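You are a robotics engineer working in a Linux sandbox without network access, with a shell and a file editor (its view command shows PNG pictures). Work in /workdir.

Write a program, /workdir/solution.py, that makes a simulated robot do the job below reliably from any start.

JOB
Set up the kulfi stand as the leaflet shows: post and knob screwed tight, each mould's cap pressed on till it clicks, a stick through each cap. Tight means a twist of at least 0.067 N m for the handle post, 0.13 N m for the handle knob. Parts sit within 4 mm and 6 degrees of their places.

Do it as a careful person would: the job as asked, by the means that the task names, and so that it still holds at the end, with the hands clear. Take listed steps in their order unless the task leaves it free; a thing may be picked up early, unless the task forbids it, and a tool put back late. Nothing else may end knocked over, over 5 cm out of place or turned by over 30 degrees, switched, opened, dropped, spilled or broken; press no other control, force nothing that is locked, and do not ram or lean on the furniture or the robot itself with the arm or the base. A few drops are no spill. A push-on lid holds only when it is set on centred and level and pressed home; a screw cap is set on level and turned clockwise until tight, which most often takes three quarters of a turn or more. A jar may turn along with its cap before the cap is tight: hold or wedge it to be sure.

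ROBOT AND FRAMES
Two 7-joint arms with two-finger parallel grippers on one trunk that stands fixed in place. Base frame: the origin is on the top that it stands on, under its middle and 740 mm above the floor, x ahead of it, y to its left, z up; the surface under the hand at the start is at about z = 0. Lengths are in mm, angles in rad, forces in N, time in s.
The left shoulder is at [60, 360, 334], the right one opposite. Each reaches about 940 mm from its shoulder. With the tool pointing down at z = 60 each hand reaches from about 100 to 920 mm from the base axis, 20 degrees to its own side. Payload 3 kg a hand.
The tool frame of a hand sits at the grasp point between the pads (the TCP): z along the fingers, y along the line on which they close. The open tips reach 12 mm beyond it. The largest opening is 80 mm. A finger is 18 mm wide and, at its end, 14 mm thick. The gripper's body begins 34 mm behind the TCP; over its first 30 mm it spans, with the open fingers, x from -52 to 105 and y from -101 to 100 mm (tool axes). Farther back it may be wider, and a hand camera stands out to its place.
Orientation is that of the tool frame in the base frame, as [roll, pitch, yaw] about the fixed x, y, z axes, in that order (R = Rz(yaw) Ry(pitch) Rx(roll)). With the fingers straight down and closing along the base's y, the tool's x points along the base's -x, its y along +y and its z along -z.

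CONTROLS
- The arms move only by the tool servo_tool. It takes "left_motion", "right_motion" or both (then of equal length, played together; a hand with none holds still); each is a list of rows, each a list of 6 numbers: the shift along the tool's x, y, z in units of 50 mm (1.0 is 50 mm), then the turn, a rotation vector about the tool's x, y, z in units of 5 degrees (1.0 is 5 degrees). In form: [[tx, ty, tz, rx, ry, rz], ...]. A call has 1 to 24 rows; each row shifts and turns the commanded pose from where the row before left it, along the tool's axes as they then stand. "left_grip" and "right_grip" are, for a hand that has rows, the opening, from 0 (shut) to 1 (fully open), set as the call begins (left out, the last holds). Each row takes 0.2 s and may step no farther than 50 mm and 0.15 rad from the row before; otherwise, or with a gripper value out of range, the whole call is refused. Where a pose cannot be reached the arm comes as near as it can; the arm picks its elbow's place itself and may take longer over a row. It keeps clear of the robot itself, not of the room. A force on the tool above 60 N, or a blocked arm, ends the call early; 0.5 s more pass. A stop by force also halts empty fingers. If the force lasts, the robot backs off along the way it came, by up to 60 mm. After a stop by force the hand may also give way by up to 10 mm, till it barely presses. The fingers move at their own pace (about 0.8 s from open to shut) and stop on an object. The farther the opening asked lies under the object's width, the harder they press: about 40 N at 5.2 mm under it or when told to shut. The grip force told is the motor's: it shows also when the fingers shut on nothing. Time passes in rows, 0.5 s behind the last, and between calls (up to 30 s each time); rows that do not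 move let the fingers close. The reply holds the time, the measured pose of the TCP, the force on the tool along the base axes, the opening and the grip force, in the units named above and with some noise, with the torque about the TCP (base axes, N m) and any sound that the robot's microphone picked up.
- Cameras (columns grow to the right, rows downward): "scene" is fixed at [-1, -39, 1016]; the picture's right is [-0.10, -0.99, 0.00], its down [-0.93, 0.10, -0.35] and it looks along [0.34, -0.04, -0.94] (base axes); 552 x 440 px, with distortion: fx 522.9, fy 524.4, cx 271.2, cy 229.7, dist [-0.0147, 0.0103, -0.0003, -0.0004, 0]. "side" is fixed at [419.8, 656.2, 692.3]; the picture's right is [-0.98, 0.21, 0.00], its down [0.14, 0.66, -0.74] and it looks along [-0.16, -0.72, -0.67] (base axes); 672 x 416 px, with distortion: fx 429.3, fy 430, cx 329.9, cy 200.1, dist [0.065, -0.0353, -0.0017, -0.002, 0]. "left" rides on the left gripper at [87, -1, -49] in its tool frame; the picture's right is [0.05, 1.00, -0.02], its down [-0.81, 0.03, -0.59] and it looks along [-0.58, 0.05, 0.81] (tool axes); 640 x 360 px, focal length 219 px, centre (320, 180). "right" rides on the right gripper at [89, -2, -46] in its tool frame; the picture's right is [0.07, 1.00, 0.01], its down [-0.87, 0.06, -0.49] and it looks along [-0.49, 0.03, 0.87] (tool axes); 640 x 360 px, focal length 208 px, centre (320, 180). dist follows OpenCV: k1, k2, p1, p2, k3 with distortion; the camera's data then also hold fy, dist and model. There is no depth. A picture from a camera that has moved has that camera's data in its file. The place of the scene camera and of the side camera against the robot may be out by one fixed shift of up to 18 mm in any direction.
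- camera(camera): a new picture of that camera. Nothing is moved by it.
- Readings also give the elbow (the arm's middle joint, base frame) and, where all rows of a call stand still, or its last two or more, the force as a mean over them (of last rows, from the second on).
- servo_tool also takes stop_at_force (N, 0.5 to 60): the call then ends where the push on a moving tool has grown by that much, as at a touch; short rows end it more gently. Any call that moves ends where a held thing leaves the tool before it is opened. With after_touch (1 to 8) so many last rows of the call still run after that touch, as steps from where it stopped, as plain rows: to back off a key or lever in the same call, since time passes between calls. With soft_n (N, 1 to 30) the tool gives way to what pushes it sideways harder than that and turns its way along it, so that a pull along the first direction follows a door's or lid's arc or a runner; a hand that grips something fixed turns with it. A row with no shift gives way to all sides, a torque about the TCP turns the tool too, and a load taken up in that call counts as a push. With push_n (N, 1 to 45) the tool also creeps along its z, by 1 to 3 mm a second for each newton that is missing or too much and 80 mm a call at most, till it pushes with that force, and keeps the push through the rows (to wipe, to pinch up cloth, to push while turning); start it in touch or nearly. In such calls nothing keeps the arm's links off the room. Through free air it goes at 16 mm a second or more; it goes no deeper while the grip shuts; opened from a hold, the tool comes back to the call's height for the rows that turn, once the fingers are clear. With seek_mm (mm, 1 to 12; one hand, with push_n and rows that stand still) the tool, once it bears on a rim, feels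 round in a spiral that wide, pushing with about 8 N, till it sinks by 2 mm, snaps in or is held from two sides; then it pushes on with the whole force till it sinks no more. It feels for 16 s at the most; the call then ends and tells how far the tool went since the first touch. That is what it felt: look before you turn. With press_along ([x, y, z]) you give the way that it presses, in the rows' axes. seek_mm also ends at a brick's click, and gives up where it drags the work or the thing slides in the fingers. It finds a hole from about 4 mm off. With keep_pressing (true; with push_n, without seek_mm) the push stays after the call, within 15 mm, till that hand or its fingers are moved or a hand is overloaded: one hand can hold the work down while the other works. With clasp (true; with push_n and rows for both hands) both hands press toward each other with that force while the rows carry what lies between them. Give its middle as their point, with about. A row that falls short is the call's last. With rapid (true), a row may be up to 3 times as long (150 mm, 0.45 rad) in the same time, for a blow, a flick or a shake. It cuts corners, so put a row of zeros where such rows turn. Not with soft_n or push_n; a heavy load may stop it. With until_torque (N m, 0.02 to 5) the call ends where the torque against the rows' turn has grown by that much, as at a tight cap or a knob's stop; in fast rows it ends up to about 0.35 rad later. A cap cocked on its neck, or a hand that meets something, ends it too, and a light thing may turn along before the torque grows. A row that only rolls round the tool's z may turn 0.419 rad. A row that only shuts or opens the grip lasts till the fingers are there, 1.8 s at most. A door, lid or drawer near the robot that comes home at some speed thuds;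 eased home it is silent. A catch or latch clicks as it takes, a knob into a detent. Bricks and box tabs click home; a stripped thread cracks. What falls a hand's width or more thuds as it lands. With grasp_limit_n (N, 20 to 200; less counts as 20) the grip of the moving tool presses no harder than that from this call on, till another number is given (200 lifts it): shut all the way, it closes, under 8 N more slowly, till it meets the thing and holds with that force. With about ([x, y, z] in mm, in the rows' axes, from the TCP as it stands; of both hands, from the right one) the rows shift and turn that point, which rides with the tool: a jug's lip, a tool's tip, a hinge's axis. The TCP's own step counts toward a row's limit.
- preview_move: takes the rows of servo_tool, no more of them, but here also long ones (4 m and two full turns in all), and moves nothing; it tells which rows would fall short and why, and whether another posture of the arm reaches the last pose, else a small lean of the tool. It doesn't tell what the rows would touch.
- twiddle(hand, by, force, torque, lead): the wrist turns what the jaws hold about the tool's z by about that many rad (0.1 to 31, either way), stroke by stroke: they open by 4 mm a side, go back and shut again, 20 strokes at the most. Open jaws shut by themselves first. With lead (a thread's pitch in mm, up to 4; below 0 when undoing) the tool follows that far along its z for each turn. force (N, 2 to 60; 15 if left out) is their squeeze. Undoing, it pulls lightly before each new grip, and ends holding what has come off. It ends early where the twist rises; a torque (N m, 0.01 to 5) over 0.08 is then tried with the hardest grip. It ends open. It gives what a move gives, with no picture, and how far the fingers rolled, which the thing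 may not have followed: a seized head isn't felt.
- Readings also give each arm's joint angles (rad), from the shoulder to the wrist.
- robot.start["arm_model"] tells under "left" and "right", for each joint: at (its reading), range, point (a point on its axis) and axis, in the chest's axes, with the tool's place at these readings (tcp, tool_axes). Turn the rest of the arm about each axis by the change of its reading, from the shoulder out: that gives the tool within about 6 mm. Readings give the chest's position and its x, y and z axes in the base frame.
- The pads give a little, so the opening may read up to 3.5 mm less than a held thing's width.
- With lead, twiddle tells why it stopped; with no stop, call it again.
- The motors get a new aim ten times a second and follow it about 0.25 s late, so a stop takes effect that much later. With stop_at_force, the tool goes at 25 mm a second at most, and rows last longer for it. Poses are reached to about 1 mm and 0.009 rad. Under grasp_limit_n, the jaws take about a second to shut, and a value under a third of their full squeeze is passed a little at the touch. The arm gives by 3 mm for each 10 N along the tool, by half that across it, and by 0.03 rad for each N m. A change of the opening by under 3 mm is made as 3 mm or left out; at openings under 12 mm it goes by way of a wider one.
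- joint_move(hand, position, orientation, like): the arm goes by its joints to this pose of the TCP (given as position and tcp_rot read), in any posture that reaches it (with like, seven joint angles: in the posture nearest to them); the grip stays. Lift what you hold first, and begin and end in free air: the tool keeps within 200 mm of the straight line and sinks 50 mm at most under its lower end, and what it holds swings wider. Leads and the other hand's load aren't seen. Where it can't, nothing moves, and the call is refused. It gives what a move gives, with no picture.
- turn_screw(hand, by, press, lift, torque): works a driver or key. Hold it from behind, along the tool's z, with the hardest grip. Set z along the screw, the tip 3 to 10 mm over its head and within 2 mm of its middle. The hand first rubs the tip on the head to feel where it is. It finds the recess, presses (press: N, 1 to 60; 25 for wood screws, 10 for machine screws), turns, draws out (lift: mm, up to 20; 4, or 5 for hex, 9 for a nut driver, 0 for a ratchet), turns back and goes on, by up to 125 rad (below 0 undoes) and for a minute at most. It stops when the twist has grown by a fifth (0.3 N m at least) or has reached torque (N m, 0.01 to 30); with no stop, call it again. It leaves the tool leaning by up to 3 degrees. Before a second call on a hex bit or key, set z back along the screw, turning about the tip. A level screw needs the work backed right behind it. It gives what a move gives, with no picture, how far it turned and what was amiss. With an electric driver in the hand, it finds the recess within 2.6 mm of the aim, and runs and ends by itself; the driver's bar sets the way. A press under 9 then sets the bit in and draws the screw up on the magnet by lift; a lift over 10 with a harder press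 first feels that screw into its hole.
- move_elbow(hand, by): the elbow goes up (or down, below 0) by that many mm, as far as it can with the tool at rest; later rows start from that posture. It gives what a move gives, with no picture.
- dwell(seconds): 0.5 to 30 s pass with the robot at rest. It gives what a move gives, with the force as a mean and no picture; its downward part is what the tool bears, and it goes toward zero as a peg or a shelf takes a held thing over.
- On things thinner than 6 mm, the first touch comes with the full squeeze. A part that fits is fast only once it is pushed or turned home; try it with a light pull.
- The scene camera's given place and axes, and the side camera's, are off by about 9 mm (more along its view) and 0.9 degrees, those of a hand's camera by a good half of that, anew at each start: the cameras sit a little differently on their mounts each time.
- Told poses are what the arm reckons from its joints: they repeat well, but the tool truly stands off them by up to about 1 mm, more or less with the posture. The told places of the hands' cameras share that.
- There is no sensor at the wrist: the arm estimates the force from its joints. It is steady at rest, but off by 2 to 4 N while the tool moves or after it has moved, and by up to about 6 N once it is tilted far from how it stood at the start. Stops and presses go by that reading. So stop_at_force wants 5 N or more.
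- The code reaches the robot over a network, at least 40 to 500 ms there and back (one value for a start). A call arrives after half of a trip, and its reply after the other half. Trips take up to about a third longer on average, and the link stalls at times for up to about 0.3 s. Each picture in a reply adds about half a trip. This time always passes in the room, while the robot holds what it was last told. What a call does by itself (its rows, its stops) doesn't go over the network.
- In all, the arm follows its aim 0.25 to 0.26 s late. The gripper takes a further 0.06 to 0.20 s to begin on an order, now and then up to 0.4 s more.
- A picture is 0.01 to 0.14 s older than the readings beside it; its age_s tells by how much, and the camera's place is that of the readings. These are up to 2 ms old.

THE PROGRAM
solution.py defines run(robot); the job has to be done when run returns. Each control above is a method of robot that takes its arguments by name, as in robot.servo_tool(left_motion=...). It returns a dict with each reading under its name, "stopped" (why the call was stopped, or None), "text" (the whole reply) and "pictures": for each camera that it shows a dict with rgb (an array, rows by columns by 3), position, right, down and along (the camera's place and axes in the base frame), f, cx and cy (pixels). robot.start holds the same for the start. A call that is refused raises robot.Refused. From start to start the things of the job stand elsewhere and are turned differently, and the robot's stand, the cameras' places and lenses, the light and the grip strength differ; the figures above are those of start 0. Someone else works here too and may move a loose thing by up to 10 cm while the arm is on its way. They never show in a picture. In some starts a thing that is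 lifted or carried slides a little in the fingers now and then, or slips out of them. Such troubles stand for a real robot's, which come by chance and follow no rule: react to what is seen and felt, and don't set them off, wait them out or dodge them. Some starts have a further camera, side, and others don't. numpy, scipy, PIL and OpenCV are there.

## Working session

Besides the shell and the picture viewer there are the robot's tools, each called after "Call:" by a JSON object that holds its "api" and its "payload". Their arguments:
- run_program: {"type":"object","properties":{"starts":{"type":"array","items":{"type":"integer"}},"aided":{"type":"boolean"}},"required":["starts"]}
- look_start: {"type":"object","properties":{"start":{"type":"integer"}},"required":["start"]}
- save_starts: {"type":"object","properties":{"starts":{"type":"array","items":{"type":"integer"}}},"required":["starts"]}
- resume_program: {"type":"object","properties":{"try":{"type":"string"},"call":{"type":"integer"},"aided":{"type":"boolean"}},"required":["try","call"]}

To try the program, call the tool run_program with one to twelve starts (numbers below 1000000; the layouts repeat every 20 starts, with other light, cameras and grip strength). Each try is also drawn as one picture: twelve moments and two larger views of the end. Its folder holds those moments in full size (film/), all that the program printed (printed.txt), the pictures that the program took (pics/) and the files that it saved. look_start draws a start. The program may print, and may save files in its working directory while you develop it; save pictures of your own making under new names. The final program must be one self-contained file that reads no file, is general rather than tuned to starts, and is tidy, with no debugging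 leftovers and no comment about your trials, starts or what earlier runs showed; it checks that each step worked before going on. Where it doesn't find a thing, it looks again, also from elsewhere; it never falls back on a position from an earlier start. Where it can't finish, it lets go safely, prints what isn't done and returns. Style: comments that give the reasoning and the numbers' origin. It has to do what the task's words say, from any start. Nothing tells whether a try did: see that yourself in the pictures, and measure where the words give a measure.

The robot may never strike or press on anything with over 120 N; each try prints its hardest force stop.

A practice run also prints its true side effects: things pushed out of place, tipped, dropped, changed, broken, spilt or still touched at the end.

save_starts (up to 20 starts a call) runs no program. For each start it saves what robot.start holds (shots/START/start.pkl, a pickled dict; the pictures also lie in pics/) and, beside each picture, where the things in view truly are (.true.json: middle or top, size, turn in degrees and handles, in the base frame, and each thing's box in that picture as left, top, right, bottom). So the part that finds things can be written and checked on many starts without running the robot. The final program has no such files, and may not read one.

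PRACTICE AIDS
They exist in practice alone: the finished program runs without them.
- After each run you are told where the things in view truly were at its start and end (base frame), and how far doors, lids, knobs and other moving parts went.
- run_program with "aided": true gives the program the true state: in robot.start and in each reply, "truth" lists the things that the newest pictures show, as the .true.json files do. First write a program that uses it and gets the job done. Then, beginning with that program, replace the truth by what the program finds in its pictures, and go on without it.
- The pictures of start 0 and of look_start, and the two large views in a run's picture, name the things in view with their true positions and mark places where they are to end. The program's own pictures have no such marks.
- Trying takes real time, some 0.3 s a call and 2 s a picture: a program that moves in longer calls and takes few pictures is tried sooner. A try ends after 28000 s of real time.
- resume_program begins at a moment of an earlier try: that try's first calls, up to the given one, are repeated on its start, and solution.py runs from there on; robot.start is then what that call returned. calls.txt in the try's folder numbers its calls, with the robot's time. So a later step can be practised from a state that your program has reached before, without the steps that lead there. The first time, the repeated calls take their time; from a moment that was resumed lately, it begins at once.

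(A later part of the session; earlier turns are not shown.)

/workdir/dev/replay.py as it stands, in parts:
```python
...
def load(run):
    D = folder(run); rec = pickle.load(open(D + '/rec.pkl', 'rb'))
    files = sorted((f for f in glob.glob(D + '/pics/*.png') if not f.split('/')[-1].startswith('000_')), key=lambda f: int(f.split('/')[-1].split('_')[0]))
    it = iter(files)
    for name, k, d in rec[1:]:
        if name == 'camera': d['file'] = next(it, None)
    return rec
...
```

```bash
cd /workdir && sed -n 255,345p runs/043_start144/log.txt | grep -v "< survey" | sed 's/  */ /g' | cut -c1-190
```

```text
[988 1286s] < swing [-0.19 1.09 1.52 2.34 -0.58 1.19 1.47] = True [-0.18 1.03 1.51 2.35 -0.53 1.16 1.44]
[995 1294s] < take cap = open 49.3 w 50.4 held [-10.85 0. 12.87 0. 0. 0. ]
[997 1296s] < retreat [ 0.18 1.18 1.18 2.17 -0.64 1.09 1.31] [ 59.2 -98.7 67.2 -0.53 0.7 ] = left 10 [141.49 -83.19 194.19 -0.35 0.47] crowd [-0.]
[999 1299s] < way_out [-0.21 0.95 1.52 2.32 -0.59 1.14 1.42] 204.83 = left 4
[1007 1312s] < swing [ 0.45 -0.19 0. 2.54 0. 1.29 -0. ] = True [ 0.44 -0.19 0.01 2.54 0. 1.29 0. ]
[1012 1317s] < track_stand (V) = 0.43 [281.3 111.06 -2.73 19.14] err[-0.7 0.1 0.4]
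[1014 1318s] < track_stand (V) = 0.76 [281.6 111.38 -2.73 19.42] err[-0.4 0.4 0.4]
[1015 1320s] < bring left False = (3,[221.01 90.84 104.87 -1.69 0.69]) held [-12.22 -0.06 13.8 -0.01 0.86 -0.01]
[1016 1322s] stopped: stopped in row 11 (left hand): the force on the tool changed by as much as was asked; the commanded pose now l
[1017 1323s] stopped: stopped in row 2 (left hand): the force on the tool changed by as much as was asked; the commanded pose now li
[1017 1323s] < lower left [221.01 90.84 104.87 -1.69 0.69] 14 = -2.17
[1017 1323s] > press_home left
[1022 1331s] heard: snap
[1033 1344s] < track_stand (V,V) = 0.27 [281.73 111.38 -2.73 19.3 ] err[-0.3 0.4 0.4]
[1033 1344s] < confirm cap left 3 = 0.95 off [-0.18 0.01 -2. ] err[-0.2 0.3 -1.1] True
[1033 1344s] > add stick
[1033 1344s] < choose_part stick = (left,False,stick[452.35 -86.5 5.27])
[1037 1351s] robot says no left [ 401.01 -207.49 203.93 -1.03 0.55] row 5,6 (row 5: the arm would meet the other arm; short by 25.0 mm and 0.105 rad; no clear posture reaches the last pose f
[1038 1351s] robot says no left [ 401.01 -207.49 203.93 -1.03 0.55] row 19 (row 19: the arm would meet the other arm; short by 12.0 mm and 0.017 rad; no clear posture reaches the last pose f
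[1043 1357s] robot says no left [ 496.15 -135.37 203.93 -1.59 0.55] row 17,18,19 (row 17: the arm would meet the other arm; short by 2.0 mm and 0.052 rad; another posture of the arm reaches 
[1047 1364s] < nearest stick [452.35 -86.5 5.27] = [453.15 -86.18 5.27 0. 0. 0. ] 0.67 err[ 0.1 -0.2 -0.5]
[1049 1364s] < choose_grasp left False stick[453.15 -86.18 5.27] (V,V,V) = [453.15 -86.18 131.17 -0.85 0.3 ] 
[1057 1374s] < take stick = open 6.1 w 6.3 held [-37.51 0. 121.06 0. 0. 0. ]
[1062 1380s] < track_stand (V) = 0.22 [281.72 111.21 -2.73 19.35] err[-0.3 0.2 0.4]
[1064 1381s] < track_stand (V) = 0.21 [281.56 111.11 -2.73 19.33] err[-0.4 0.1 0.4]
[1065 1382s] < bring left False = (1,[290.36 174.03 136.67 0.11 0.29]) held [-38.44 0.03 120.55 -0.01 0.48 -0. ]
[1067 1389s] stopped: stopped in row 7 (left hand): the force on the tool changed by as much as was asked; the commanded pose now li
[1068 1390s] stopped: stopped in row 3 (left hand): the force on the tool changed by as much as was asked; the commanded pose now li
[1068 1390s] < lower left [290.36 174.03 136.67 0.11 0.29] 16 = -0.57
[1077 1399s] < track_stand (V,V) = 0.22 [281.53 111.33 -2.73 19.34] err[-0.5 0.3 0.4]
[1077 1399s] < confirm stick left 1 = 0.79 off [-0.22 -0.04 -1.77] err[ 0.9 -0.5 -1.4] True
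[1077 1399s] > add stick
[1077 1399s] < choose_part stick = (left,False,stick[452.43 -44.13 5.27])
[1086 1411s] < nearest stick [452.43 -44.13 5.27] = [452.61 -44.01 5.27 0. 0. 0. ] 0.67 err[-0.4 1. -0.5]
[1088 1411s] < choose_grasp left False stick[452.61 -44.01 5.27] (V,V,V) = [452.61 -44.01 131.17 -0.8 0.3 ] 
[1096 1421s] < take stick = open 6.1 w 6.3 held [-37.29 0. 120.49 0. 0. 0. ]
[1101 1426s] < track_stand (V) = 0.35 [281.57 111.04 -2.73 19.39] err[-0.4 0. 0.4]
[1103 1428s] < track_stand (V) = 0.22 [281.46 111.18 -2.73 19.35] err[-0.5 0.2 0.4]
[1106 1430s] < bring left False = (3,[220.74 91.93 135.9 -1.56 0.3 ]) held [-38.47 -0.23 119.71 -0.06 0.05 -0.02]
[1108 1438s] stopped: stopped in row 5 (left hand): the force on the tool changed by as much as was asked; the commanded pose now li
[1109 1439s] stopped: stopped in row 3 (left hand): the force on the tool changed by as much as was asked; the commanded pose now li
[1109 1439s] < lower left [220.74 91.93 135.9 -1.56 0.3 ] 16 = -0.10
[1118 1447s] < track_stand (V,V) = 0.20 [281.53 111.29 -2.73 19.29] err[-0.5 0.3 0.4]
[1118 1447s] < confirm stick left 3 = 0.94 off [-0.38 0.45 -2.7 ] err[ 0.1 -0.5 -2.3] True
[1118 1447s] > add stick
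[1118 1447s] < choose_part stick = (right,False,stick[ 453.78 -212. 5.27])
[1132 1468s] < nearest stick [ 453.78 -212. 5.27] = [ 453.18 -211.79 5.27 0. 0. 0. ] 0.62 err[-0.8 0.2 -0.5]
[1134 1468s] < choose_grasp right False stick[ 453.18 -211.79 5.27] (V,V,V) = [ 453.18 -211.79 131.17 0.75 0.3 ] 
[1141 1476s] < take stick = open 6.1 w 6.3 held [-36.79 0. 120.44 0. 0. 0. ]
[1147 1483s] < track_stand (V) = 0.62 [281.2 111.75 -2.73 19.24] err[-0.8 0.7 0.4]
[1149 1484s] < track_stand (V) = 0.20 [281.02 111.74 -2.73 19.26] err[-1. 0.7 0.4]
[1150 1485s] < bring right False = (5,[333.25 71.2 136.69 0.62 0.33]) held [-36.44 0.33 121.23 0.09 -1.35 0.03]
[1152 1493s] stopped: stopped in row 7 (right hand): the force on the tool changed by as much as was asked; the commanded pose now l
[1153 1494s] stopped: stopped in row 4 (right hand): the force on the tool changed by as much as was asked; the commanded pose now l
[1153 1494s] < lower right [333.25 71.2 136.69 0.62 0.33] 16 = -1.09
[1162 1502s] < track_stand (V,V) = 0.22 [281.09 111.61 -2.73 19.32] err[-0.9 0.6 0.4]
[1162 1502s] < confirm stick right 5 = 0.69 off [ 0.65 0.57 -1.77] err[-0.9 -0.3 -1.4] True
[1162 1502s] > add stick
[1162 1502s] < choose_part stick = (right,False,stick[ 453.27 -169.67 5.27])
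[1172 1514s] < nearest stick [ 453.27 -169.67 5.27] = [ 452.9 -170.41 5.27 0. 0. 0. ] 0.65 err[-1.1 0.6 -0.5]
[1174 1514s] < choose_grasp right False stick[ 452.9 -170.41 5.27] (V,V,V) = [ 452.9 -170.41 131.17 0.71 0.3 ] 
[1181 1522s] < take stick = open 5.0 w 6.3 held [-37.31 0. 121.02 0. 0. 0. ]
[1187 1528s] < track_stand (V) = 0.82 [281.24 112.25 -2.73 19.48] err[-0.8 1.2 0.4]
[1189 1530s] < track_stand (V) = 0.21 [281.24 112.35 -2.73 19.58] err[-0.8 1.4 0.4]
[1192 1533s] < bring right False = (4,[271.04 50.1 137.51 0.7 0.3 ]) held [-35.28 -0.12 122.38 0. 0.2 0. ]
[1193 1535s] stopped: stopped in row 5 (right hand): the force on the tool changed by as much as was asked; the commanded pose now l
[1194 1536s] stopped: stopped in row 3 (right hand): the force on the tool changed by as much as was asked; the commanded pose now l
[1194 1536s] < lower right [271.04 50.1 137.51 0.7 0.3 ] 16 = 108.39
[1194 1536s] !! TROUBLE a stick did not go in in add/place
[1194 1536s] > recover
[1197 1540s] > add stick
[1205 1546s] < track_stand (V,V) = 1.03 [281.04 111.56 -2.73 19.38] err[-1. 0.6 0.4]
[1214 1554s] < bring right True = (4,[267.58 50.15 138.08 2.01 0.29]) held [-34.29 -0.23 123.26 0.01 0.54 0. ]
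[1215 1556s] stopped: stopped in row 6 (right hand): the force on the tool changed by as much as was asked; the commanded pose now l
[1216 1557s] stopped: stopped in row 2 (right hand): the force on the tool changed by as much as was asked; the commanded pose now l
[1216 1557s] < lower right [267.58 50.15 138.08 2.01 0.29] 16 = 100.92
[1216 1557s] !! TROUBLE a stick did not go in in add/place
[1216 1557s] > recover
[1218 1559s] > add stick
[1224 1564s] < track_stand (V,V) = 0.20 [281.2 111.62 -2.73 19.4 ] err[-0.8 0.6 0.4]
[1233 1571s] < bring right True = (2,[231.5 154.77 138.31 1.25 0.27]) held [-34.03 0.08 123.54 0.25 1.87 0.07]
[1234 1573s] stopped: stopped in row 7 (right hand): the force on the tool changed by as much as was asked; the commanded pose now l
[1235 1574s] stopped: stopped in row 3 (right hand): the force on the tool changed by as much as was asked; the commanded pose now l
[1237 1582s] !! TROUBLE the hand met nothing where the stand should be in lower
[1237 1582s] > recover
[1239 1585s] > add stick
[1245 1589s] < track_stand (V,V) = 0.37 [281.09 111.36 -2.73 19.48] err[-0.9 0.4 0.4]
```

```bash
cd /workdir && grep -n -B12 -A14 "did not go in" runs/043_start147/log.txt | grep -v "< survey" | sed 's/  */ /g' | cut -c1-190; cat dev/calls.py
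```

```text
244-[987 1284s] > add stick
245-[987 1284s] < choose_part stick = (right,False,stick[ 466.01 -296.65 3.81])
247-[998 1300s] < nearest stick [ 466.01 -296.65 3.81] = [ 467.56 -297.16 3.81 0. 0. 0. ] 0.59 err[-0.4 0.8 0.1]
248-[1000 1300s] < choose_grasp right False stick[ 467.56 -297.16 3.81] (V,V,V) = [ 467.56 -297.16 122.54 0.15 0.3 ] 
249-[1007 1310s] < take stick = open 5.9 w 5.9 held [-35.22 0. 113.24 0. 0. 0. ]
250-[1013 1318s] < track_stand (V) = 0.21 [312.36 -58.33 -4.19 79.81] err[-0.6 0.7 -0. ]
251-[1015 1319s] < track_stand (V) = 0.20 [312.47 -58.18 -4.19 79.82] err[-0.5 0.8 -0. ]
252-[1018 1322s] < bring right False = (2,[253.78 -78.79 127.1 2.14 0.3 ]) held [-33.63 -0.02 114.29 -0.01 0.1 -0. ]
253-[1019 1324s] stopped: stopped in row 7 (right hand): the force on the tool changed by as much as was asked; the commanded pose now l
254-[1020 1326s] stopped: stopped in row 3 (right hand): the force on the tool changed by as much as was asked; the commanded pose now l
255-[1020 1326s] < lower right [253.78 -78.79 127.1 2.14 0.3 ] 16 = 88.80
256:[1020 1326s] !! TROUBLE a stick did not go in in add/place
257-[1020 1326s] > recover
258-[1022 1328s] > add stick
259-[1028 1334s] < track_stand (V,V) = 0.50 [312.26 -58.5 -4.19 79.92] err[-0.7 0.5 -0. ]
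260-[1036 1342s] < bring right True = (3,[ 302.66 -119.13 126.88 -0.39 0.32]) held [-35.81 -0.12 113.39 -0.01 -1.02 -0. ]
261-[1038 1348s] stopped: stopped in row 4 (right hand): the force on the tool changed by as much as was asked; the commanded pose now l
262-[1039 1350s] stopped: stopped in row 3 (right hand): the force on the tool changed by as much as was asked; the commanded pose now l
263-[1039 1350s] < lower right [ 302.66 -119.13 126.88 -0.39 0.32] 16 = -0.58
264-[1048 1360s] < track_stand (V,V) = 0.33 [312.48 -58.47 -4.19 80.03] err[-0.5 0.5 -0. ]
265-[1048 1360s] < confirm stick right 3 = 0.60 off [ 2.46 -0.31 0.38] err[1.4 2.7 0.7] True
266-[1048 1360s] > add stick
267-[1048 1360s] < choose_part stick = (right,False,stick[ 475.85 -416.27 3.81])
269-[1059 1376s] < nearest stick [ 475.85 -416.27 3.81] = [ 475.85 -416.27 3.81 0. 0. 0. ] 0.59 err[-0.2 -0.3 0.1]
270-[1061 1376s] < choose_grasp right False stick[ 475.85 -416.27 3.81] (V,V,V) = [ 475.85 -416.27 122.54 -0. 0.3 ] 
import sys; sys.path.insert(0,'/workdir/dev')
import numpy as np, replay
np.set_printoptions(precision=2,suppress=True,linewidth=250)
run,a,b=sys.argv[1],int(sys.argv[2]),int(sys.argv[3]); n=0
for name,k,d in replay.load(run)[1:]:
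    if isinstance(d,str): continue
    n+=1
    if a<=n<=b:
        h=k.get('hand') or k.get('camera') or ('left' if 'left_motion' in k else 'right')
        if name=='camera': print(n,'camera',d['file'].split('/')[-1])
        elif name=='preview_move': print(n,'preview',d['text'][-150:].replace('\n',' ') if 'short' in d['text'] else '')
        else: print(n,name[:5],h[0],len(k.get(h+'_motion',[])),*[f'{x[-4:]}={v:.2f}' for x,v in k.items() if isinstance(v,(int,float))],'p',d[h+'_position'],'F',d[h+'_ft_force'],'o',d[h+'_opening'],d[h+'_finger_force'],*(['q',np.array(d[h+'_joint angles'])] if len(sys.argv)>4 else []),'STOP' if d['stopped'] else '',d.get('heard',''))
```

```bash
cd /workdir && python3 dev/calls.py 043_start144 1177 1197 | grep -v preview; python3 dev/calls.py 043_start144 1213 1218 | grep -v preview;  python3 dev/calls.py 043_start144 1232 1239 | grep -v preview; python3 dev/calls.py 043_start144 1328 1335 | grep -v preview
```

```text
1177 camera 1241_right.png
1178 servo r 2 p [453.0, -170.2, 163.3] F [1.7, -1.5, -2.2] o 18.4 0.1  
1179 servo r 7 orce=7.00 p [453.0, -169.8, 131.9] F [1.6, -1.3, -1.5] o 18.4 0.0  
1180 servo r 1 grip=0.00 p [452.9, -169.8, 131.9] F [2.3, -1.7, -0.4] o 6.1 34.7  
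1181 servo r 3 p [452.7, -170.1, 159.8] F [0.3, -0.8, -2.7] o 5.0 34.4  
1182 servo r 6 p [453.3, -171.2, 314.8] F [0.7, -0.9, -2.2] o 5.0 34.6  
1185 servo r 11 p [268.9, 48.1, 295.1] F [1.4, -1.3, -0.4] o 5.0 35.1  
1186 joint r 0 p [269.0, 48.0, 295.2] F [0.6, -1.6, -0.4] o 5.0 34.9  
1187 camera 1252_right.png
1188 servo r 3 p [269.4, 48.5, 263.6] F [0.4, -2.0, -1.7] o 5.0 34.7  
1189 camera 1254_right.png
1190 servo r 2 p [270.6, 50.4, 258.6] F [1.0, -2.3, -1.1] o 5.0 35.1  
1191 servo r 2 p [270.8, 50.3, 258.6] F [0.3, -3.8, -0.3] o 5.0 34.9  
1192 servo r 2 p [271.7, 49.8, 258.8] F [0.0, -2.5, -1.3] o 5.0 35.1  
1193 servo r 24 orce=7.00 p [272.1, 50.4, 246.2] F [0.8, -2.1, 1.4] o 5.0 35.0 STOP 
1194 servo r 24 orce=7.00 p [271.5, 49.5, 245.9] F [0.9, -2.8, 0.1] o 5.0 34.7 STOP 
1195 servo r 3 p [270.5, 49.4, 245.9] F [2.3, -1.4, -2.0] o 5.0 34.9  
1196 servo r 4 p [270.8, 49.3, 315.2] F [1.4, -1.1, -2.7] o 5.0 35.4  
1197 joint r 0 p [270.8, 49.3, 315.2] F [1.2, -1.1, -2.7] o 5.0 34.6  
1213 servo r 2 p [267.5, 50.0, 259.1] F [0.1, -2.1, 1.1] o 5.0 35.4  
1214 servo r 2 p [267.3, 50.1, 259.1] F [0.7, -3.3, -1.4] o 5.0 35.1  
1215 servo r 24 orce=7.00 p [267.3, 50.9, 239.1] F [1.1, -3.3, 1.5] o 5.0 35.1 STOP 
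1216 servo r 24 orce=7.00 p [266.9, 50.2, 239.0] F [0.0, -2.4, -0.4] o 5.0 34.9 STOP 
1217 servo r 3 p [266.9, 50.4, 239.0] F [0.0, -2.4, -1.0] o 5.0 35.5  
1218 servo r 4 p [267.9, 50.1, 315.8] F [0.8, -2.4, -2.3] o 5.0 35.1  
1232 servo r 2 p [232.0, 155.0, 259.6] F [-0.5, -2.7, 0.6] o 5.0 34.9  
1233 servo r 2 p [231.9, 155.0, 259.7] F [-0.4, -2.7, 0.5] o 5.0 34.6  
1234 servo r 24 orce=7.00 p [231.7, 154.5, 238.2] F [1.2, -1.2, -1.5] o 5.0 35.1 STOP 
1235 servo r 24 orce=7.00 p [231.6, 156.0, 233.4] F [1.5, 0.2, -0.9] o 5.0 35.3 STOP 
1236 servo r 24 orce=7.00 p [232.2, 155.3, 136.4] F [0.5, -1.7, 2.3] o 5.0 34.9  
1237 servo r 7 orce=7.00 p [231.8, 155.4, 123.2] F [1.4, -1.4, 3.4] o 5.0 35.1  
1238 servo r 3 p [231.7, 155.3, 123.1] F [1.3, -1.0, 3.3] o 5.0 34.5  
1239 servo r 7 p [230.2, 154.1, 315.0] F [1.5, -2.0, -1.7] o 5.0 35.6  
1328 servo r 2 p [268.9, 47.5, 260.5] F [1.0, -1.0, -1.9] o 5.0 34.7  
1329 servo r 2 p [269.1, 47.4, 260.4] F [0.4, -1.1, -1.2] o 5.0 35.0  
1330 servo r 24 orce=7.00 p [269.4, 47.8, 144.0] F [2.6, -1.7, -0.8] o 5.0 35.2  
1331 servo r 12 orce=7.00 p [270.4, 48.0, 138.2] F [1.3, -2.9, 1.1] o 4.7 34.8 STOP 
1332 servo r 8 orce=7.00 p [269.2, 47.5, 138.8] F [2.6, -5.1, -0.1] o 4.7 35.3 STOP 
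1333 servo r 1 grip=0.17 p [269.1, 47.4, 138.7] F [1.2, -1.6, -2.4] o 13.7 0.0  thud
1334 servo r 4 p [268.3, 48.3, 183.4] F [0.3, -0.7, -3.6] o 13.7 0.1  
1335 servo r 3 p [268.1, 47.6, 194.4] F [-0.4, -1.6, -4.3] o 13.7 0.1  
```

```bash
cd /workdir && python3 dev/calls.py 043_start144 1186 1335 | grep camera | tr '\n' ' '; cat dev/mont.py; cat dev/crop.py; P=runs/043_start144/pics; ls $P | sed -n '195,235p' | tr '\n' ' '
```

```text
1187 camera 1252_right.png 1189 camera 1254_right.png 1201 camera 1266_right.png 1205 camera 1270_right.png 1209 camera 1274_right.png 1211 camera 1276_right.png 1221 camera 1286_right.png 1224 camera 1289_right.png 1228 camera 1293_right.png 1230 camera 1295_right.png 1242 camera 1307_right.png 1245 camera 1310_right.png 1250 camera 1315_right.png 1252 camera 1317_right.png 1262 camera 1328_right.png 1265 camera 1331_right.png 1269 camera 1335_right.png 1271 camera 1337_right.png 1281 camera 1347_right.png 1284 camera 1350_right.png 1288 camera 1354_right.png 1290 camera 1356_right.png 1300 camera 1366_right.png 1303 camera 1369_right.png 1307 camera 1373_right.png 1309 camera 1375_right.png 1317 camera 1383_right.png 1320 camera 1387_right.png 1324 camera 1391_right.png 1326 camera 1393_right.png import sys,cv2,glob,numpy as np
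def mont(files,out,cols=3,scale=1.0):
    ims=[]
    for f in files:
        im=cv2.imread(f) if isinstance(f,str) else f
        im=cv2.resize(im,(int(640*scale),int(360*scale)),interpolation=cv2.INTER_CUBIC)
        im=(255*(im/255.)**0.7).astype(np.uint8)
        if isinstance(f,str): cv2.putText(im,f.split('/')[-1][:-4],(5,18),0,0.55,(0,255,255),1)
        ims.append(im)
    while len(ims)%cols: ims.append(np.zeros_like(ims[0]))
    cv2.imwrite(out,np.vstack([np.hstack(ims[i:i+cols]) for i in range(0,len(ims),cols)]))
if __name__=='__main__':
    mont(sys.argv[4:],sys.argv[1],int(sys.argv[2]),float(sys.argv[3]))
import sys,cv2,numpy as np
# usage: crop.py out cols size  file:cx:cy:half[:rot] ...
out,cols,size=sys.argv[1],int(sys.argv[2]),int(sys.argv[3])
ims=[]
for a in sys.argv[4:]:
    p=a.split(':'); im=cv2.imread(p[0]); cx,cy,h=map(int,p[1:4])
    im=cv2.copyMakeBorder(im,h,h,h,h,0)[cy:cy+2*h,cx:cx+2*h]
    im=cv2.resize(im,(size,size),interpolation=cv2.INTER_CUBIC)
    im=(255*(im/255.)**0.7).astype(np.uint8)
    if len(p)>4: im=im[::-1,::-1].copy()
    ims.append(im)
while len(ims)%cols: ims.append(np.zeros_like(ims[0]))
cv2.imwrite(out,np.vstack([np.hstack(ims[i:i+cols]) for i in range(0,len(ims),cols)]))
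1373_right.json 1373_right.png 1375_right.json 1375_right.png 1383_right.json 1383_right.png 1387_right.json 1387_right.png 1391_right.json 1391_right.png 1393_right.json 1393_right.png 1405_right.json 1405_right.png 1408_right.json 1408_right.png 1411_right.json 1411_right.png 1416_right.json 1416_right.png 1419_right.json 1419_right.png 1424_right.json 1424_right.png 1427_right.json 1427_right.png 1431_right.json 1431_right.png 1434_right.json 1434_right.png 1438_right.json 1438_right.png 1441_right.json 1441_right.png 1445_right.json 1445_right.png 1449_right.json 1449_right.png 1452_right.json 1452_right.png 1455_right.json 
```

```bash
cd /workdir && P=runs/043_start144/pics; python3 dev/calls.py 043_start144 1140 1150 | grep camera; python3 dev/crop.py v/a.png 4 380 $P/1214_right.png:325:200:90 $P/1254_right.png:325:200:90 $P/1276_right.png:325:200:90 $P/1295_right.png:325:200:90 $P/1317_right.png:325:200:90 $P/1356_right.png:325:200:90 $P/1393_right.png:325:200:90 $P/1405_right.png:325:140:130
```

```text
1147 camera 1211_right.png
1149 camera 1213_right.png[ WARN:0@0.010] global loadsave.cpp:275 findDecoder imread_('runs/043_start144/pics/1214_right.png'): can't open/read file: check file path/integrity
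Traceback (most recent call last):
  File "/workdir/dev/crop.py", line 8, in <module>
    im=cv2.resize(im,(size,size),interpolation=cv2.INTER_CUBIC)
cv2.error: OpenCV(4.12.0) /io/opencv/modules/imgproc/src/resize.cpp:4208: error: (-215:Assertion failed) !ssize.empty() in function 'resize'
```

View /workdir/v/a.png

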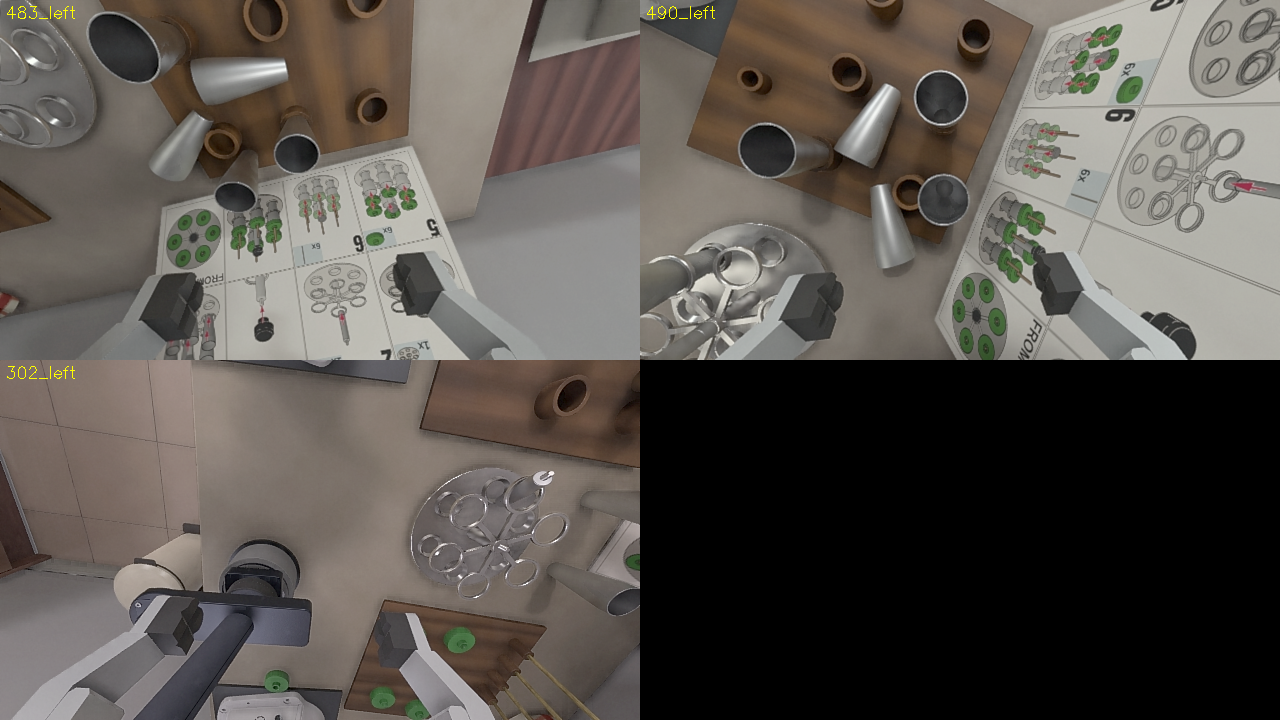

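```bash
cd /workdir && P=runs/043_start144/pics; python3 dev/crop.py v/a.png 4 380 $P/1213_right.png:325:200:90 $P/1254_right.png:325:200:90 $P/1276_right.png:325:200:90 $P/1295_right.png:325:200:90 $P/1317_right.png:325:200:90 $P/1356_right.png:325:200:90 $P/1393_right.png:325:200:90 $P/1405_right.png:325:140:130
```

```text
(no output)
```

View /workdir/v/a.png

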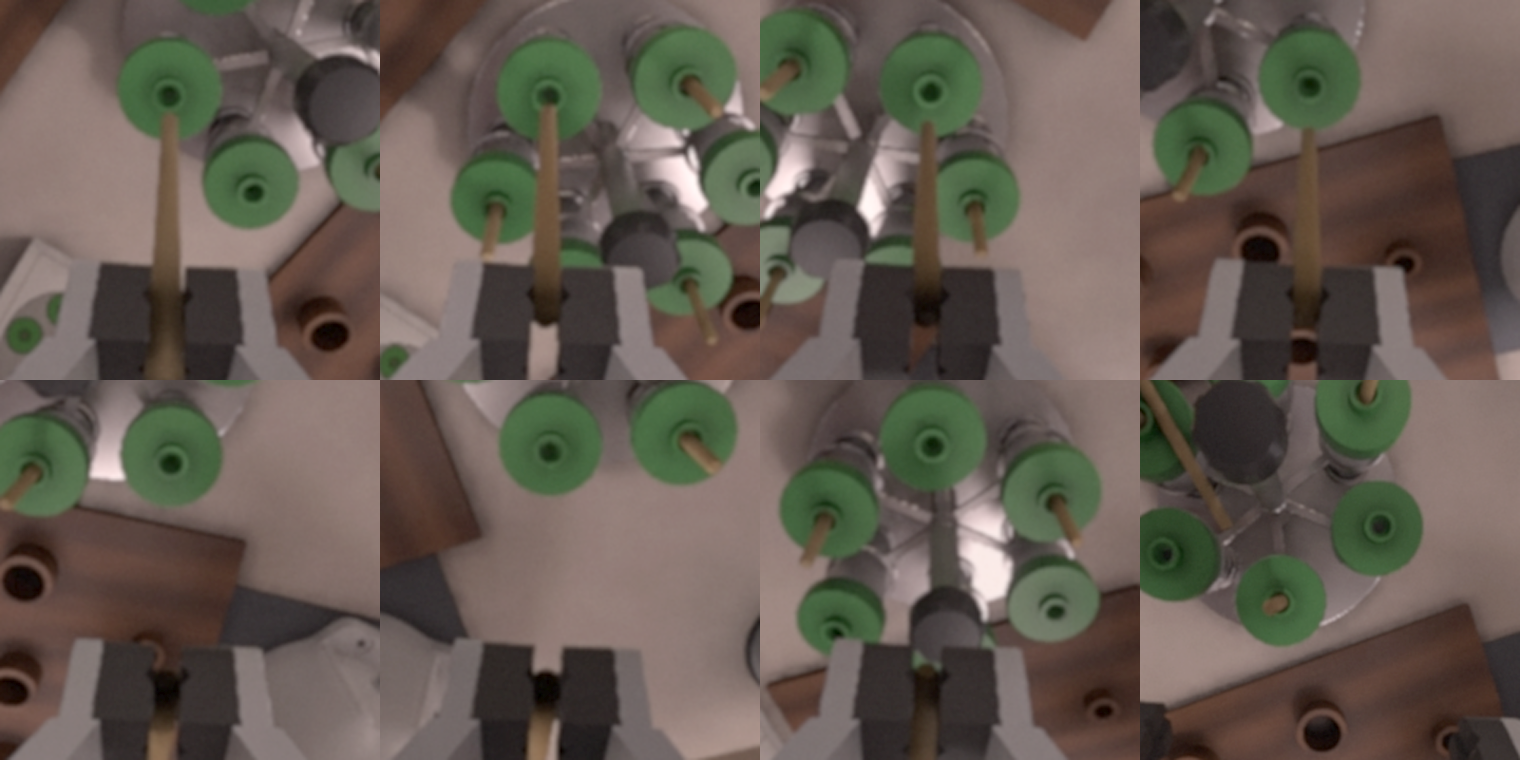

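```bash
cd /workdir && sed -n 316,330p dev/p1_motion.py; grep -B8 -A3 "blocked" runs/043_start144/log.txt | grep -v "< survey" | sed 's/  */ /g' | cut -c1-230; python3 dev/calls.py 043_start144 945 958 q | cut -c1-220
```

```text
    def can_follow(self, poses, most_roll=np.pi):
        postures = self.follow(self.joints, poses)
        if postures is None:
            return False
        gaps, rolls = self.room_gap(postures), np.abs(postures[:, 4])
        return gaps.min() >= min(0, gaps[0] - 3) and rolls.max() <= max(most_roll, rolls[0] + 0.6)

    def free_space(self, joints, columns, opening):
        """A test of postures for a way that starts with these joint angles: the hand keeps 8 from
        things and gains height as it goes, and the arms stay 30 apart; or no less so than at the start."""
        hand = np.array([[x, side * y, z] for x, z, inner, outer in hand_rods(opening)[::5] for side in (-1, 1)
                         for y in np.linspace(inner, outer, int(outer - inner) // 20 + 2)])
        if self.held:
            hand = np.r_[hand, (self.held.at(circle(self.held.kind.width / 2, 0, 8)[0]) - self.position) @ self.axes]
[923 1184s] < lower right [294.19 175.32 104.44 0.24 0.48] 14 = -1.64
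[923 1184s] > press_home right
[929 1194s] heard: snap
[940 1205s] < track_stand (V,V) = 0.22 [280.97 111.27 -2.73 19.17] err[-1. 0.3 0.4]
[940 1205s] < confirm cap right 1 = 0.77 off [-1.09 -0.51 -1.15] True
[940 1205s] > add cap
[940 1205s] < choose_part cap = (left,False,cap[ 58.04 -98.25 -2.04])
[949 1224s] robot says no left [ 120.65 -143.35 203.93 0.05 0.55] row 3,4 (row 3: the arm would meet the other arm; short by 4.0 mm and 0.052 rad; another posture of the arm reaches the last pose)
[955 1235s] stopped: stopped in row 10 (left hand): the arm was blocked (arm near the other arm); the commanded pose is now the mea
[955 1235s] !! TROUBLE stopped in row 10 (left hand): the arm was blocked (arm near the other arm); the commanded pose is now the measured one in survey/look_round/look/reach_any/travel/_checked_play/play
[955 1235s] > recover
[956 1236s] > add cap
[956 1236s] < choose_part cap = (left,True,cap[ 58.04 -98.25 -2.04])
945 servo l 24 grip=1.00 p [381.4, 144.6, 249.8] F [-1.5, 2.6, 0.6] o 79.6 0.1 q [-0.27 -0.33  0.8   2.51  0.35  1.16  0.14]  
946 servo l 15 grip=1.00 p [48.5, -110.9, 221.0] F [-0.5, 1.3, 0.6] o 79.6 0.0 q [ 0.22  0.21  1.33  2.28 -0.01  1.05  0.68]  
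947 camera 1007_left.png
948 joint l 0 p [48.5, -110.9, 221.2] F [-0.9, 1.5, -0.1] o 79.6 0.1 q [1.38 0.05 0.15 2.27 0.2  1.07 0.52]  
949 preview  would fall short: row 3, 4 (row 3: the arm would meet the other arm; short by 4.0 mm and 0.052 rad; another posture of the arm reaches the last pose)
950 preview 
951 servo l 24 grip=1.00 p [299.6, -36.7, 199.5] F [-1.1, 2.4, -0.2] o 79.6 0.1 q [ 1.14  0.04 -0.27  2.4   0.68  0.96  0.87]  
952 servo l 8 grip=1.00 p [121.7, -143.5, 204.1] F [-2.0, 1.7, -0.1] o 79.6 0.1 q [ 1.32  0.14 -0.02  2.26  0.66  0.99  0.91]  
953 camera 1013_left.png
954 preview 
955 servo l 16 grip=1.00 p [113.7, -128.6, 212.6] F [-1.5, 1.8, -0.3] o 79.6 0.1 q [ 1.4   0.18 -0.01  2.12  0.23  1.2   0.44] STOP 
956 servo l 3 p [113.8, -128.7, 212.6] F [-1.5, 1.8, -0.4] o 79.6 0.0 q [ 1.4   0.18 -0.01  2.12  0.23  1.2   0.44]  
957 preview would fall short: row 2, 3 (row 2: the arm would meet the other arm; short by 29.0 mm and 0.052 rad; another posture of the arm reaches the last pose)
958 preview 
```

```bash
cd /workdir && for r in 142 150; do grep -B4 -A0 -m1 "fell short" runs/043_start$r/log.txt | grep -v "< survey" | sed 's/  */ /g' | cut -c1-230; done; python3 dev/calls.py 043_start142 252 256 q | cut -c1-220; python3 - <<'E'
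import sys; sys.path.insert(0,'/workdir/dev')
import replay
for run,n0 in (('043_start142',255),('043_start150',285),('043_start144',1672)):
    n=0
    for name,k,d in replay.load(run)[1:]:
        if isinstance(d,str): continue
        n+=1
        if n==n0: print({a:b for a,b in d.items() if 'reach' in a})
E
grep -h -B3 "not to be seen" runs/043_start1{43,44,47,50,51}/log.txt | grep -v "< survey" | sed 's/  */ /g' | cut -c1-150 | grep -E "choose_grasp|TROUBLE|track"; cat dev/replay.py
```

```text
[236 351s] < choose_part knob = (left,False,knob[167.06 233.65 5.7 ])
[245 361s] < nearest knob [167.06 233.65 5.7 ] = [167.19 233.6 5.98 0. 0. 0. ] 0.77 err[ 0.2 0.6 -0. ]
[247 361s] < choose_grasp left False knob[167.19 233.6 5.98] (V,V,V) = [167.19 233.6 27.81 -2.05 0.9 ] 
[255 374s] !! TROUBLE the left arm fell short in take/feel/_checked_play/play
[264 433s] < choose_part knob = (left,False,knob[219.94 331.24 1.11])
[275 451s] < nearest knob [219.94 331.24 1.11] = [219.82 331.22 0.82 0. 0. 0. ] 0.88 err[-0.2 0.2 -1.1]
[277 451s] < choose_grasp left False knob[219.82 331.22 0.82] (V,V,V) = [219.82 331.22 22.74 1. 0.9 ] 
[285 466s] !! TROUBLE the left arm fell short in take/feel/_checked_play/play
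252 servo l 2 p [167.9, 232.9, 55.3] F [2.3, -2.5, -1.4] o 44.0 0.1 q [ 0.95  0.17  0.34  2.94 -0.77  0.97  0.01]  
253 servo l 2 p [167.9, 233.0, 55.2] F [2.4, -2.4, -1.5] o 44.0 0.0 q [ 0.95  0.17  0.34  2.94 -0.77  0.97  0.01]  
254 servo l 2 p [167.9, 233.0, 55.2] F [2.3, -2.4, -1.4] o 44.0 0.1 q [ 0.95  0.17  0.34  2.94 -0.77  0.97  0.01]  
255 servo l 6 orce=7.00 p [167.6, 232.8, 54.2] F [1.4, -1.9, -1.3] o 44.0 0.1 q [ 0.95  0.17  0.34  2.94 -0.77  0.97  0.02]  
256 servo l 3 p [167.6, 232.9, 54.2] F [1.5, -1.8, -1.3] o 44.0 0.0 q [ 0.95  0.17  0.34  2.94 -0.77  0.97  0.02]  
{'left hand out of reach, approached as far as the arm can': "row 1 (row 1: the arm would meet the robot's body; short by 4.0 mm and 0.0 rad)"}
{'left hand out of reach, approached as far as the arm can': "row 5 (row 5: the arm would meet the robot's body; short by 5.0 mm and 0.0 rad)"}
{'right hand out of reach, approached as far as the arm can': 'row 1 (row 1: the arm would meet the other arm; short by 30.0 mm and 0.052 rad)'}
[578 844s] < choose_grasp left False mould[ 450.69 -132.88 -6.05] (V,V,V) = [ 450.69 -132.88 81.03 -0.9 0. ] 
[593 864s] < track_stand (V) = 0.18 [ 284.63 -159.71 -5.75 -14.5 ] err[-0.4 0.3 -0.2]
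[595 866s] !! TROUBLE the stand is not to be seen in track_stand
[702 1004s] < track_stand (V) = 0.71 [ 285.15 -159.11 -5.75 -14.57] err[ 0.1 0.9 -0.2]
[704 1006s] !! TROUBLE the stand is not to be seen in track_stand
[1274 1762s] < choose_grasp right False stick[ 423.28 -542.93 2.25] (V,V,V) = [ 423.28 -542.93 129.69 2.28 -0.45] 
[1290 1788s] !! TROUBLE the stand is not to be seen in track_stand
[823 1068s] < choose_grasp right False cap[ 343.09 -150.11 5.96] (V,V,V) = [ 343.01 -150.07 22.68 1.9 0.45] 
[837 1086s] < track_stand (V) = 0.43 [281.57 111.46 -2.73 19.32] err[-0.4 0.5 0.4]
[839 1088s] !! TROUBLE the stand is not to be seen in track_stand
[886 1140s] < choose_grasp right False cap[ 312.79 -296.27 5.85] (V,V,V) = [ 313.52 -296.51 22.55 -0.28 0.45] 
[902 1162s] < track_stand (V) = 0.56 [281.44 111.53 -2.73 19.17] err[-0.6 0.5 0.4]
[904 1163s] !! TROUBLE the stand is not to be seen in track_stand
[804 1062s] < choose_grasp right False cap[ 365.83 -433.76 4.1 ] (V,V,V) = [ 365.73 -433.59 20.22 -0.32 0.3 ] 
[819 1086s] < track_stand (V) = 0.32 [314.44 -58.15 -4.19 79.81] err[-0.6 0.9 -0. ]
[821 1087s] !! TROUBLE the stand is not to be seen in track_stand
[781 1227s] < choose_grasp right False cap[ 361.61 -303. 1.99] (V,V,V) = [ 362.01 -302.88 17.54 0.14 0.2 ] 
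[796 1250s] < track_stand (V) = 0.49 [321.75 38.37 -6.56 11.44] err[ 0.7 1.4 -0.6]
[798 1253s] !! TROUBLE the stand is not to be seen in track_stand
[885 1368s] < choose_grasp right False cap[ 483.03 -337.28 1.63] (V,V,V) = [ 483.65 -337.14 17.74 -0.08 0.3 ] 
[901 1396s] < track_stand (V) = 0.26 [321.4 38.38 -6.56 11.49] err[ 0.4 1.4 -0.6]
[903 1398s] !! TROUBLE the stand is not to be seen in track_stand
[945 1453s] < choose_grasp right False cap[ 241.29 -124.84 1.36] (V,V,V) = [ 241.27 -125.5 18.06 1. 0.45] 
[960 1474s] < track_stand (V) = 0.31 [321.23 38.49 -6.56 11.43] err[ 0.2 1.5 -0.6]
[962 1476s] !! TROUBLE the stand is not to be seen in track_stand
[930 1222s] < track_stand (V) = 0.82 [297.22 94.74 -4.49 -2.64] err[ 1.2 0.7 -0.1]
[932 1224s] !! TROUBLE the stand is not to be seen in track_stand
"""Feeds a recorded run's replies back to a program, or lists its pictures."""
import pickle, glob, numpy as np, cv2, types, importlib.util
def folder(run): return sorted(glob.glob(f'/workdir/runs/*{run}'))[-1]
def load(run):
    D = folder(run); rec = pickle.load(open(D + '/rec.pkl', 'rb'))
    files = sorted((f for f in glob.glob(D + '/pics/*.png') if not f.split('/')[-1].startswith('000_')), key=lambda f: int(f.split('/')[-1].split('_')[0]))
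    it = iter(files)
    for name, k, d in rec[1:]:
        if name == 'camera': d['file'] = next(it, None)
    return rec
def fill(d):
    if 'file' in d: return dict(d, pictures={c: dict(p, rgb=cv2.imread(d['file'])[..., ::-1].copy()) for c, p in d['pictures'].items()})
    return d
class Stop(BaseException): pass
class Replay:
    class Refused(Exception): pass
    def __init__(s, run, until=1e9): s.rec = load(run); s.start = s.rec[0][2]; s.i = 0; s.n = 0; s.until = until
    def __getattr__(s, name):
        def call(**k):
            if s.n >= s.until: raise Stop()
            s.i += 1; nm, kk, d = s.rec[s.i]; assert nm == name, (s.i, nm, name)
            if isinstance(d, str): raise s.Refused(d)
            s.n += 1
            return fill(d)
        return call
def module(run):
    src = open(folder(run) + '/solution.py').read().split("\n_HOOKS = ")[0]; M = types.ModuleType('old'); exec(compile(src, 'old', 'exec'), M.__dict__); return M
def state(run, until):
    M = module(run); j = M.Job(Replay(run, until))
    try: j.assemble()
    except Stop: pass
    return M, j
def views(M, run, a, b, mounts):
    """Views of calls a..b, made by module M."""
    rec = load(run); r = types.SimpleNamespace(start=rec[0][2]); arms = {h: M.Arm(r, h, M.Room()) for h in ('left', 'right')}; out = []; n = 0
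    for name, k, d in rec[1:]:
        if isinstance(d, str): continue
        n += 1
        for h, arm in arms.items():
            if h + '_joint angles' in d: arm.read(d)
        if name == 'camera' and a <= n <= b and k['camera'] in arms:
            arm = arms[k['camera']]; arm.mount = mounts[arm.name]; r.camera = lambda camera, d=d: fill(d)
            v = arm.view(); v.n = n; v.truth = d.get('truth'); v.pose = arm.pose; v.arm = arm.name; out.append(v)
    return out
```

```bash
cd /workdir && sed -n 272,290p dev/p1_motion.py; for x in 143:595 143:704 143:1290 144:839 147:821 150:798; do r=${x%:*}; n=${x#*:}; echo runs/043_start$r/pics/$(python3 dev/calls.py 043_start$r $n $n | cut -d' ' -f3); done > /tmp/w/f.txt; python3 dev/mont.py v/a.png 3 0.8 $(cat /tmp/w/f.txt)
```

```text
        to_base = gap_to_columns(middles, [[*self.other.base[:2], 85, 334]])
        return (np.min([self.room.gap(middles), to_shoulder, to_base], 0) - radii).min(1)

    def gap_to_other(self, joints):
        (middles, radii), (others, _) = self.balls(joints), self.other.balls(self.other.joints[None])
        return (np.linalg.norm(middles[:, :, None] - others[0], axis=-1) - radii - radii[:, None]).min((1, 2))

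    def crowding(self, joints):
        """By how much the arm is too near the rest of the robot for joint_move, which asks far more
        room than rows do: 60 from the mast, 85 from the other arm, 105 from the bases."""
        middles, radii = self.balls(joints)
        own, other = (gap_to_columns(middles, [[*arm.base[:2], 72, 420]]) - radii for arm in (self, self.other))
        gaps = [(gap_to_mast(middles) - radii).min(1) - 60, self.gap_to_other(joints) - 85,
                own[:, HAND].min(1) - 105, other.min(1) - 105]
        return -np.minimum(gaps, 0).sum(0)

    def to_limit(self, joints, margins=0.015):
        return (np.minimum(joints - self.limits[:, 0], self.limits[:, 1] - joints) - margins).min(1)
```

View /workdir/v/a.png

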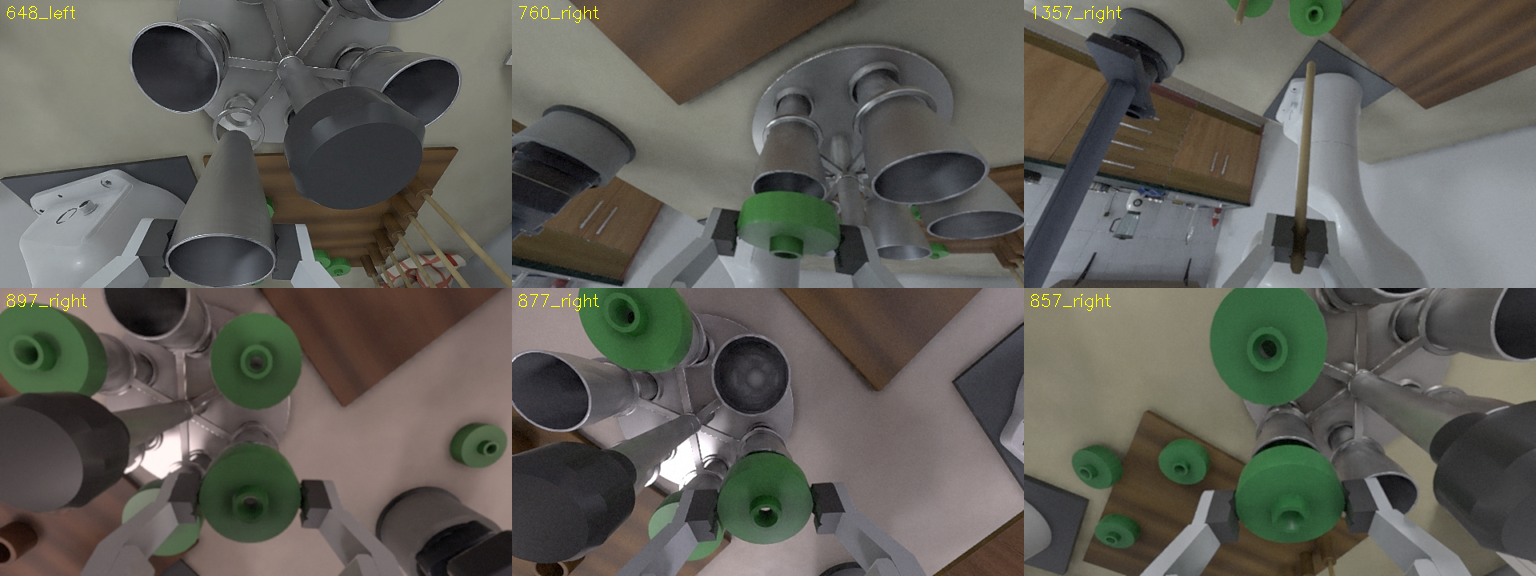

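```bash
cd /workdir && cat /tmp/w/exp.py; cat /tmp/w/ed.py; python3 - <<'E'
import sys,re; sys.path.insert(0,'/workdir/dev')
import replay, numpy as np
rec=replay.load('042_start20')
for name,k,d in rec[::-1]:
    if name=='camera': print(d['truth'][0]); print(d['truth'][2]); print([t['name'] for t in d['truth']]); break
E
grep -h "DROP" runs/042_start20/log.txt | head -4
```

```text
def run(robot):
    job = Job(robot)
    job.persist(job.get_bearings)
    rng = np.random.default_rng(int(abs(job.stand.position[1]) * 100))
    gone = {k: 0 for k in HANDLING}
    wanted = job.wanted
    job.wanted = lambda kind: wanted(kind) - gone[kind]
    job.searched = {k: 9 for k in ()}

    def drop(kind):
        arm = job.take(kind)
        gone[kind] += 1
        try:
            seat, pose = job.choose_seat(arm, kind, job.placings(arm, kind, upright_lean(arm.held))) or (0, np.r_[job.stand.position, arm.pose[3:]])
            h = job.travel_height(arm)
            way = arm.route(arm.pose, np.r_[pose[:2], h, pose[3:]], h)
            k = rng.integers(1, len(way) - 1)
            arm.play(way[:k])
            arm.play(way[k:k + 3], arm.opening + 5)
        finally:
            arm.held = None
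        at = arm.position * [1, 1, 0]
        log('DROP', kind.name, arm.position)
        job.tried = []
        job.get_clear(arm)
        job.look_round(arm, at)
        log('DROPEND')

    for kind, good, bad in ((POST, 0, 1), (KNOB, 0, 1), (MOULD, 3, 2), (CAP, 2, 3), (STICK, 0, 4)):
        free = job.free_seats
        if kind in (CAP, STICK):
            job.free_seats = lambda k, free=free: [s for s in free(k) if (MOULD, s) in job.fitted] if k is CAP and len(job.fitted) < 5 else free(k)
        for _ in range(good):
            job.persist(job.add, kind, attempts=2)
        for _ in range(bad):
            job.persist(drop, kind, attempts=2)
            job.searched[kind] = 6
import re
def sub(f, a, b):
    s = open(f).read(); assert s.count(a) == 1, (f, s.count(a), a[:70]); open(f, 'w').write(s.replace(a, b))
def put(f, name, new, indent='    '):
    """replace a whole function"""
    s = open(f).read(); m = re.search(rf'^{indent}def {name}\(.*?(?=\n+(?:{indent}(?:def |# ----|@)|\S)|\n*\Z)', s, re.S | re.M); assert m, name
    new = new.strip('\n')
    open(f, 'w').write(s[:m.start()] + new + s[m.end():] if new else s[:m.start()] + s[m.end():].lstrip('\n'))
P1, P2, P3 = ('/workdir/dev/' + n for n in ('p1_motion.py', 'p2_vision.py', 'p3_job.py'))
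{'name': 'kulfi stand', 'centre': [296.0, -39.0, 31.0], 'size': [166.0, 166.0, 63.0], 'yaw': -82.0, 'tilt': 0, 'foot_top_z': [0.0, 63.0]}
{'name': 'kulfi stick', 'centre': [453.0, -173.0, 68.0], 'size': [6.0, 6.0, 121.0], 'yaw': 103.0, 'tilt': 2, 'foot_top_z': [7.0, 129.0]}
['kulfi stand', 'kulfi mould', 'kulfi stick', 'kulfi mould', 'kulfi stick', 'kulfi mould', 'kulfi stick', 'kulfi mould', 'kulfi stick', 'kulfi mould', 'kulfi stick', 'kulfi mould', 'kulfi stick', 'handle post', 'handle knob', 'kulfi mould cap']
[116 166s] DROP post [298.7 -29.  234. ]
[125 174s] DROPEND
[154 203s] DROP knob [299.2 -28.9 192.4]
[163 212s] DROPEND
```

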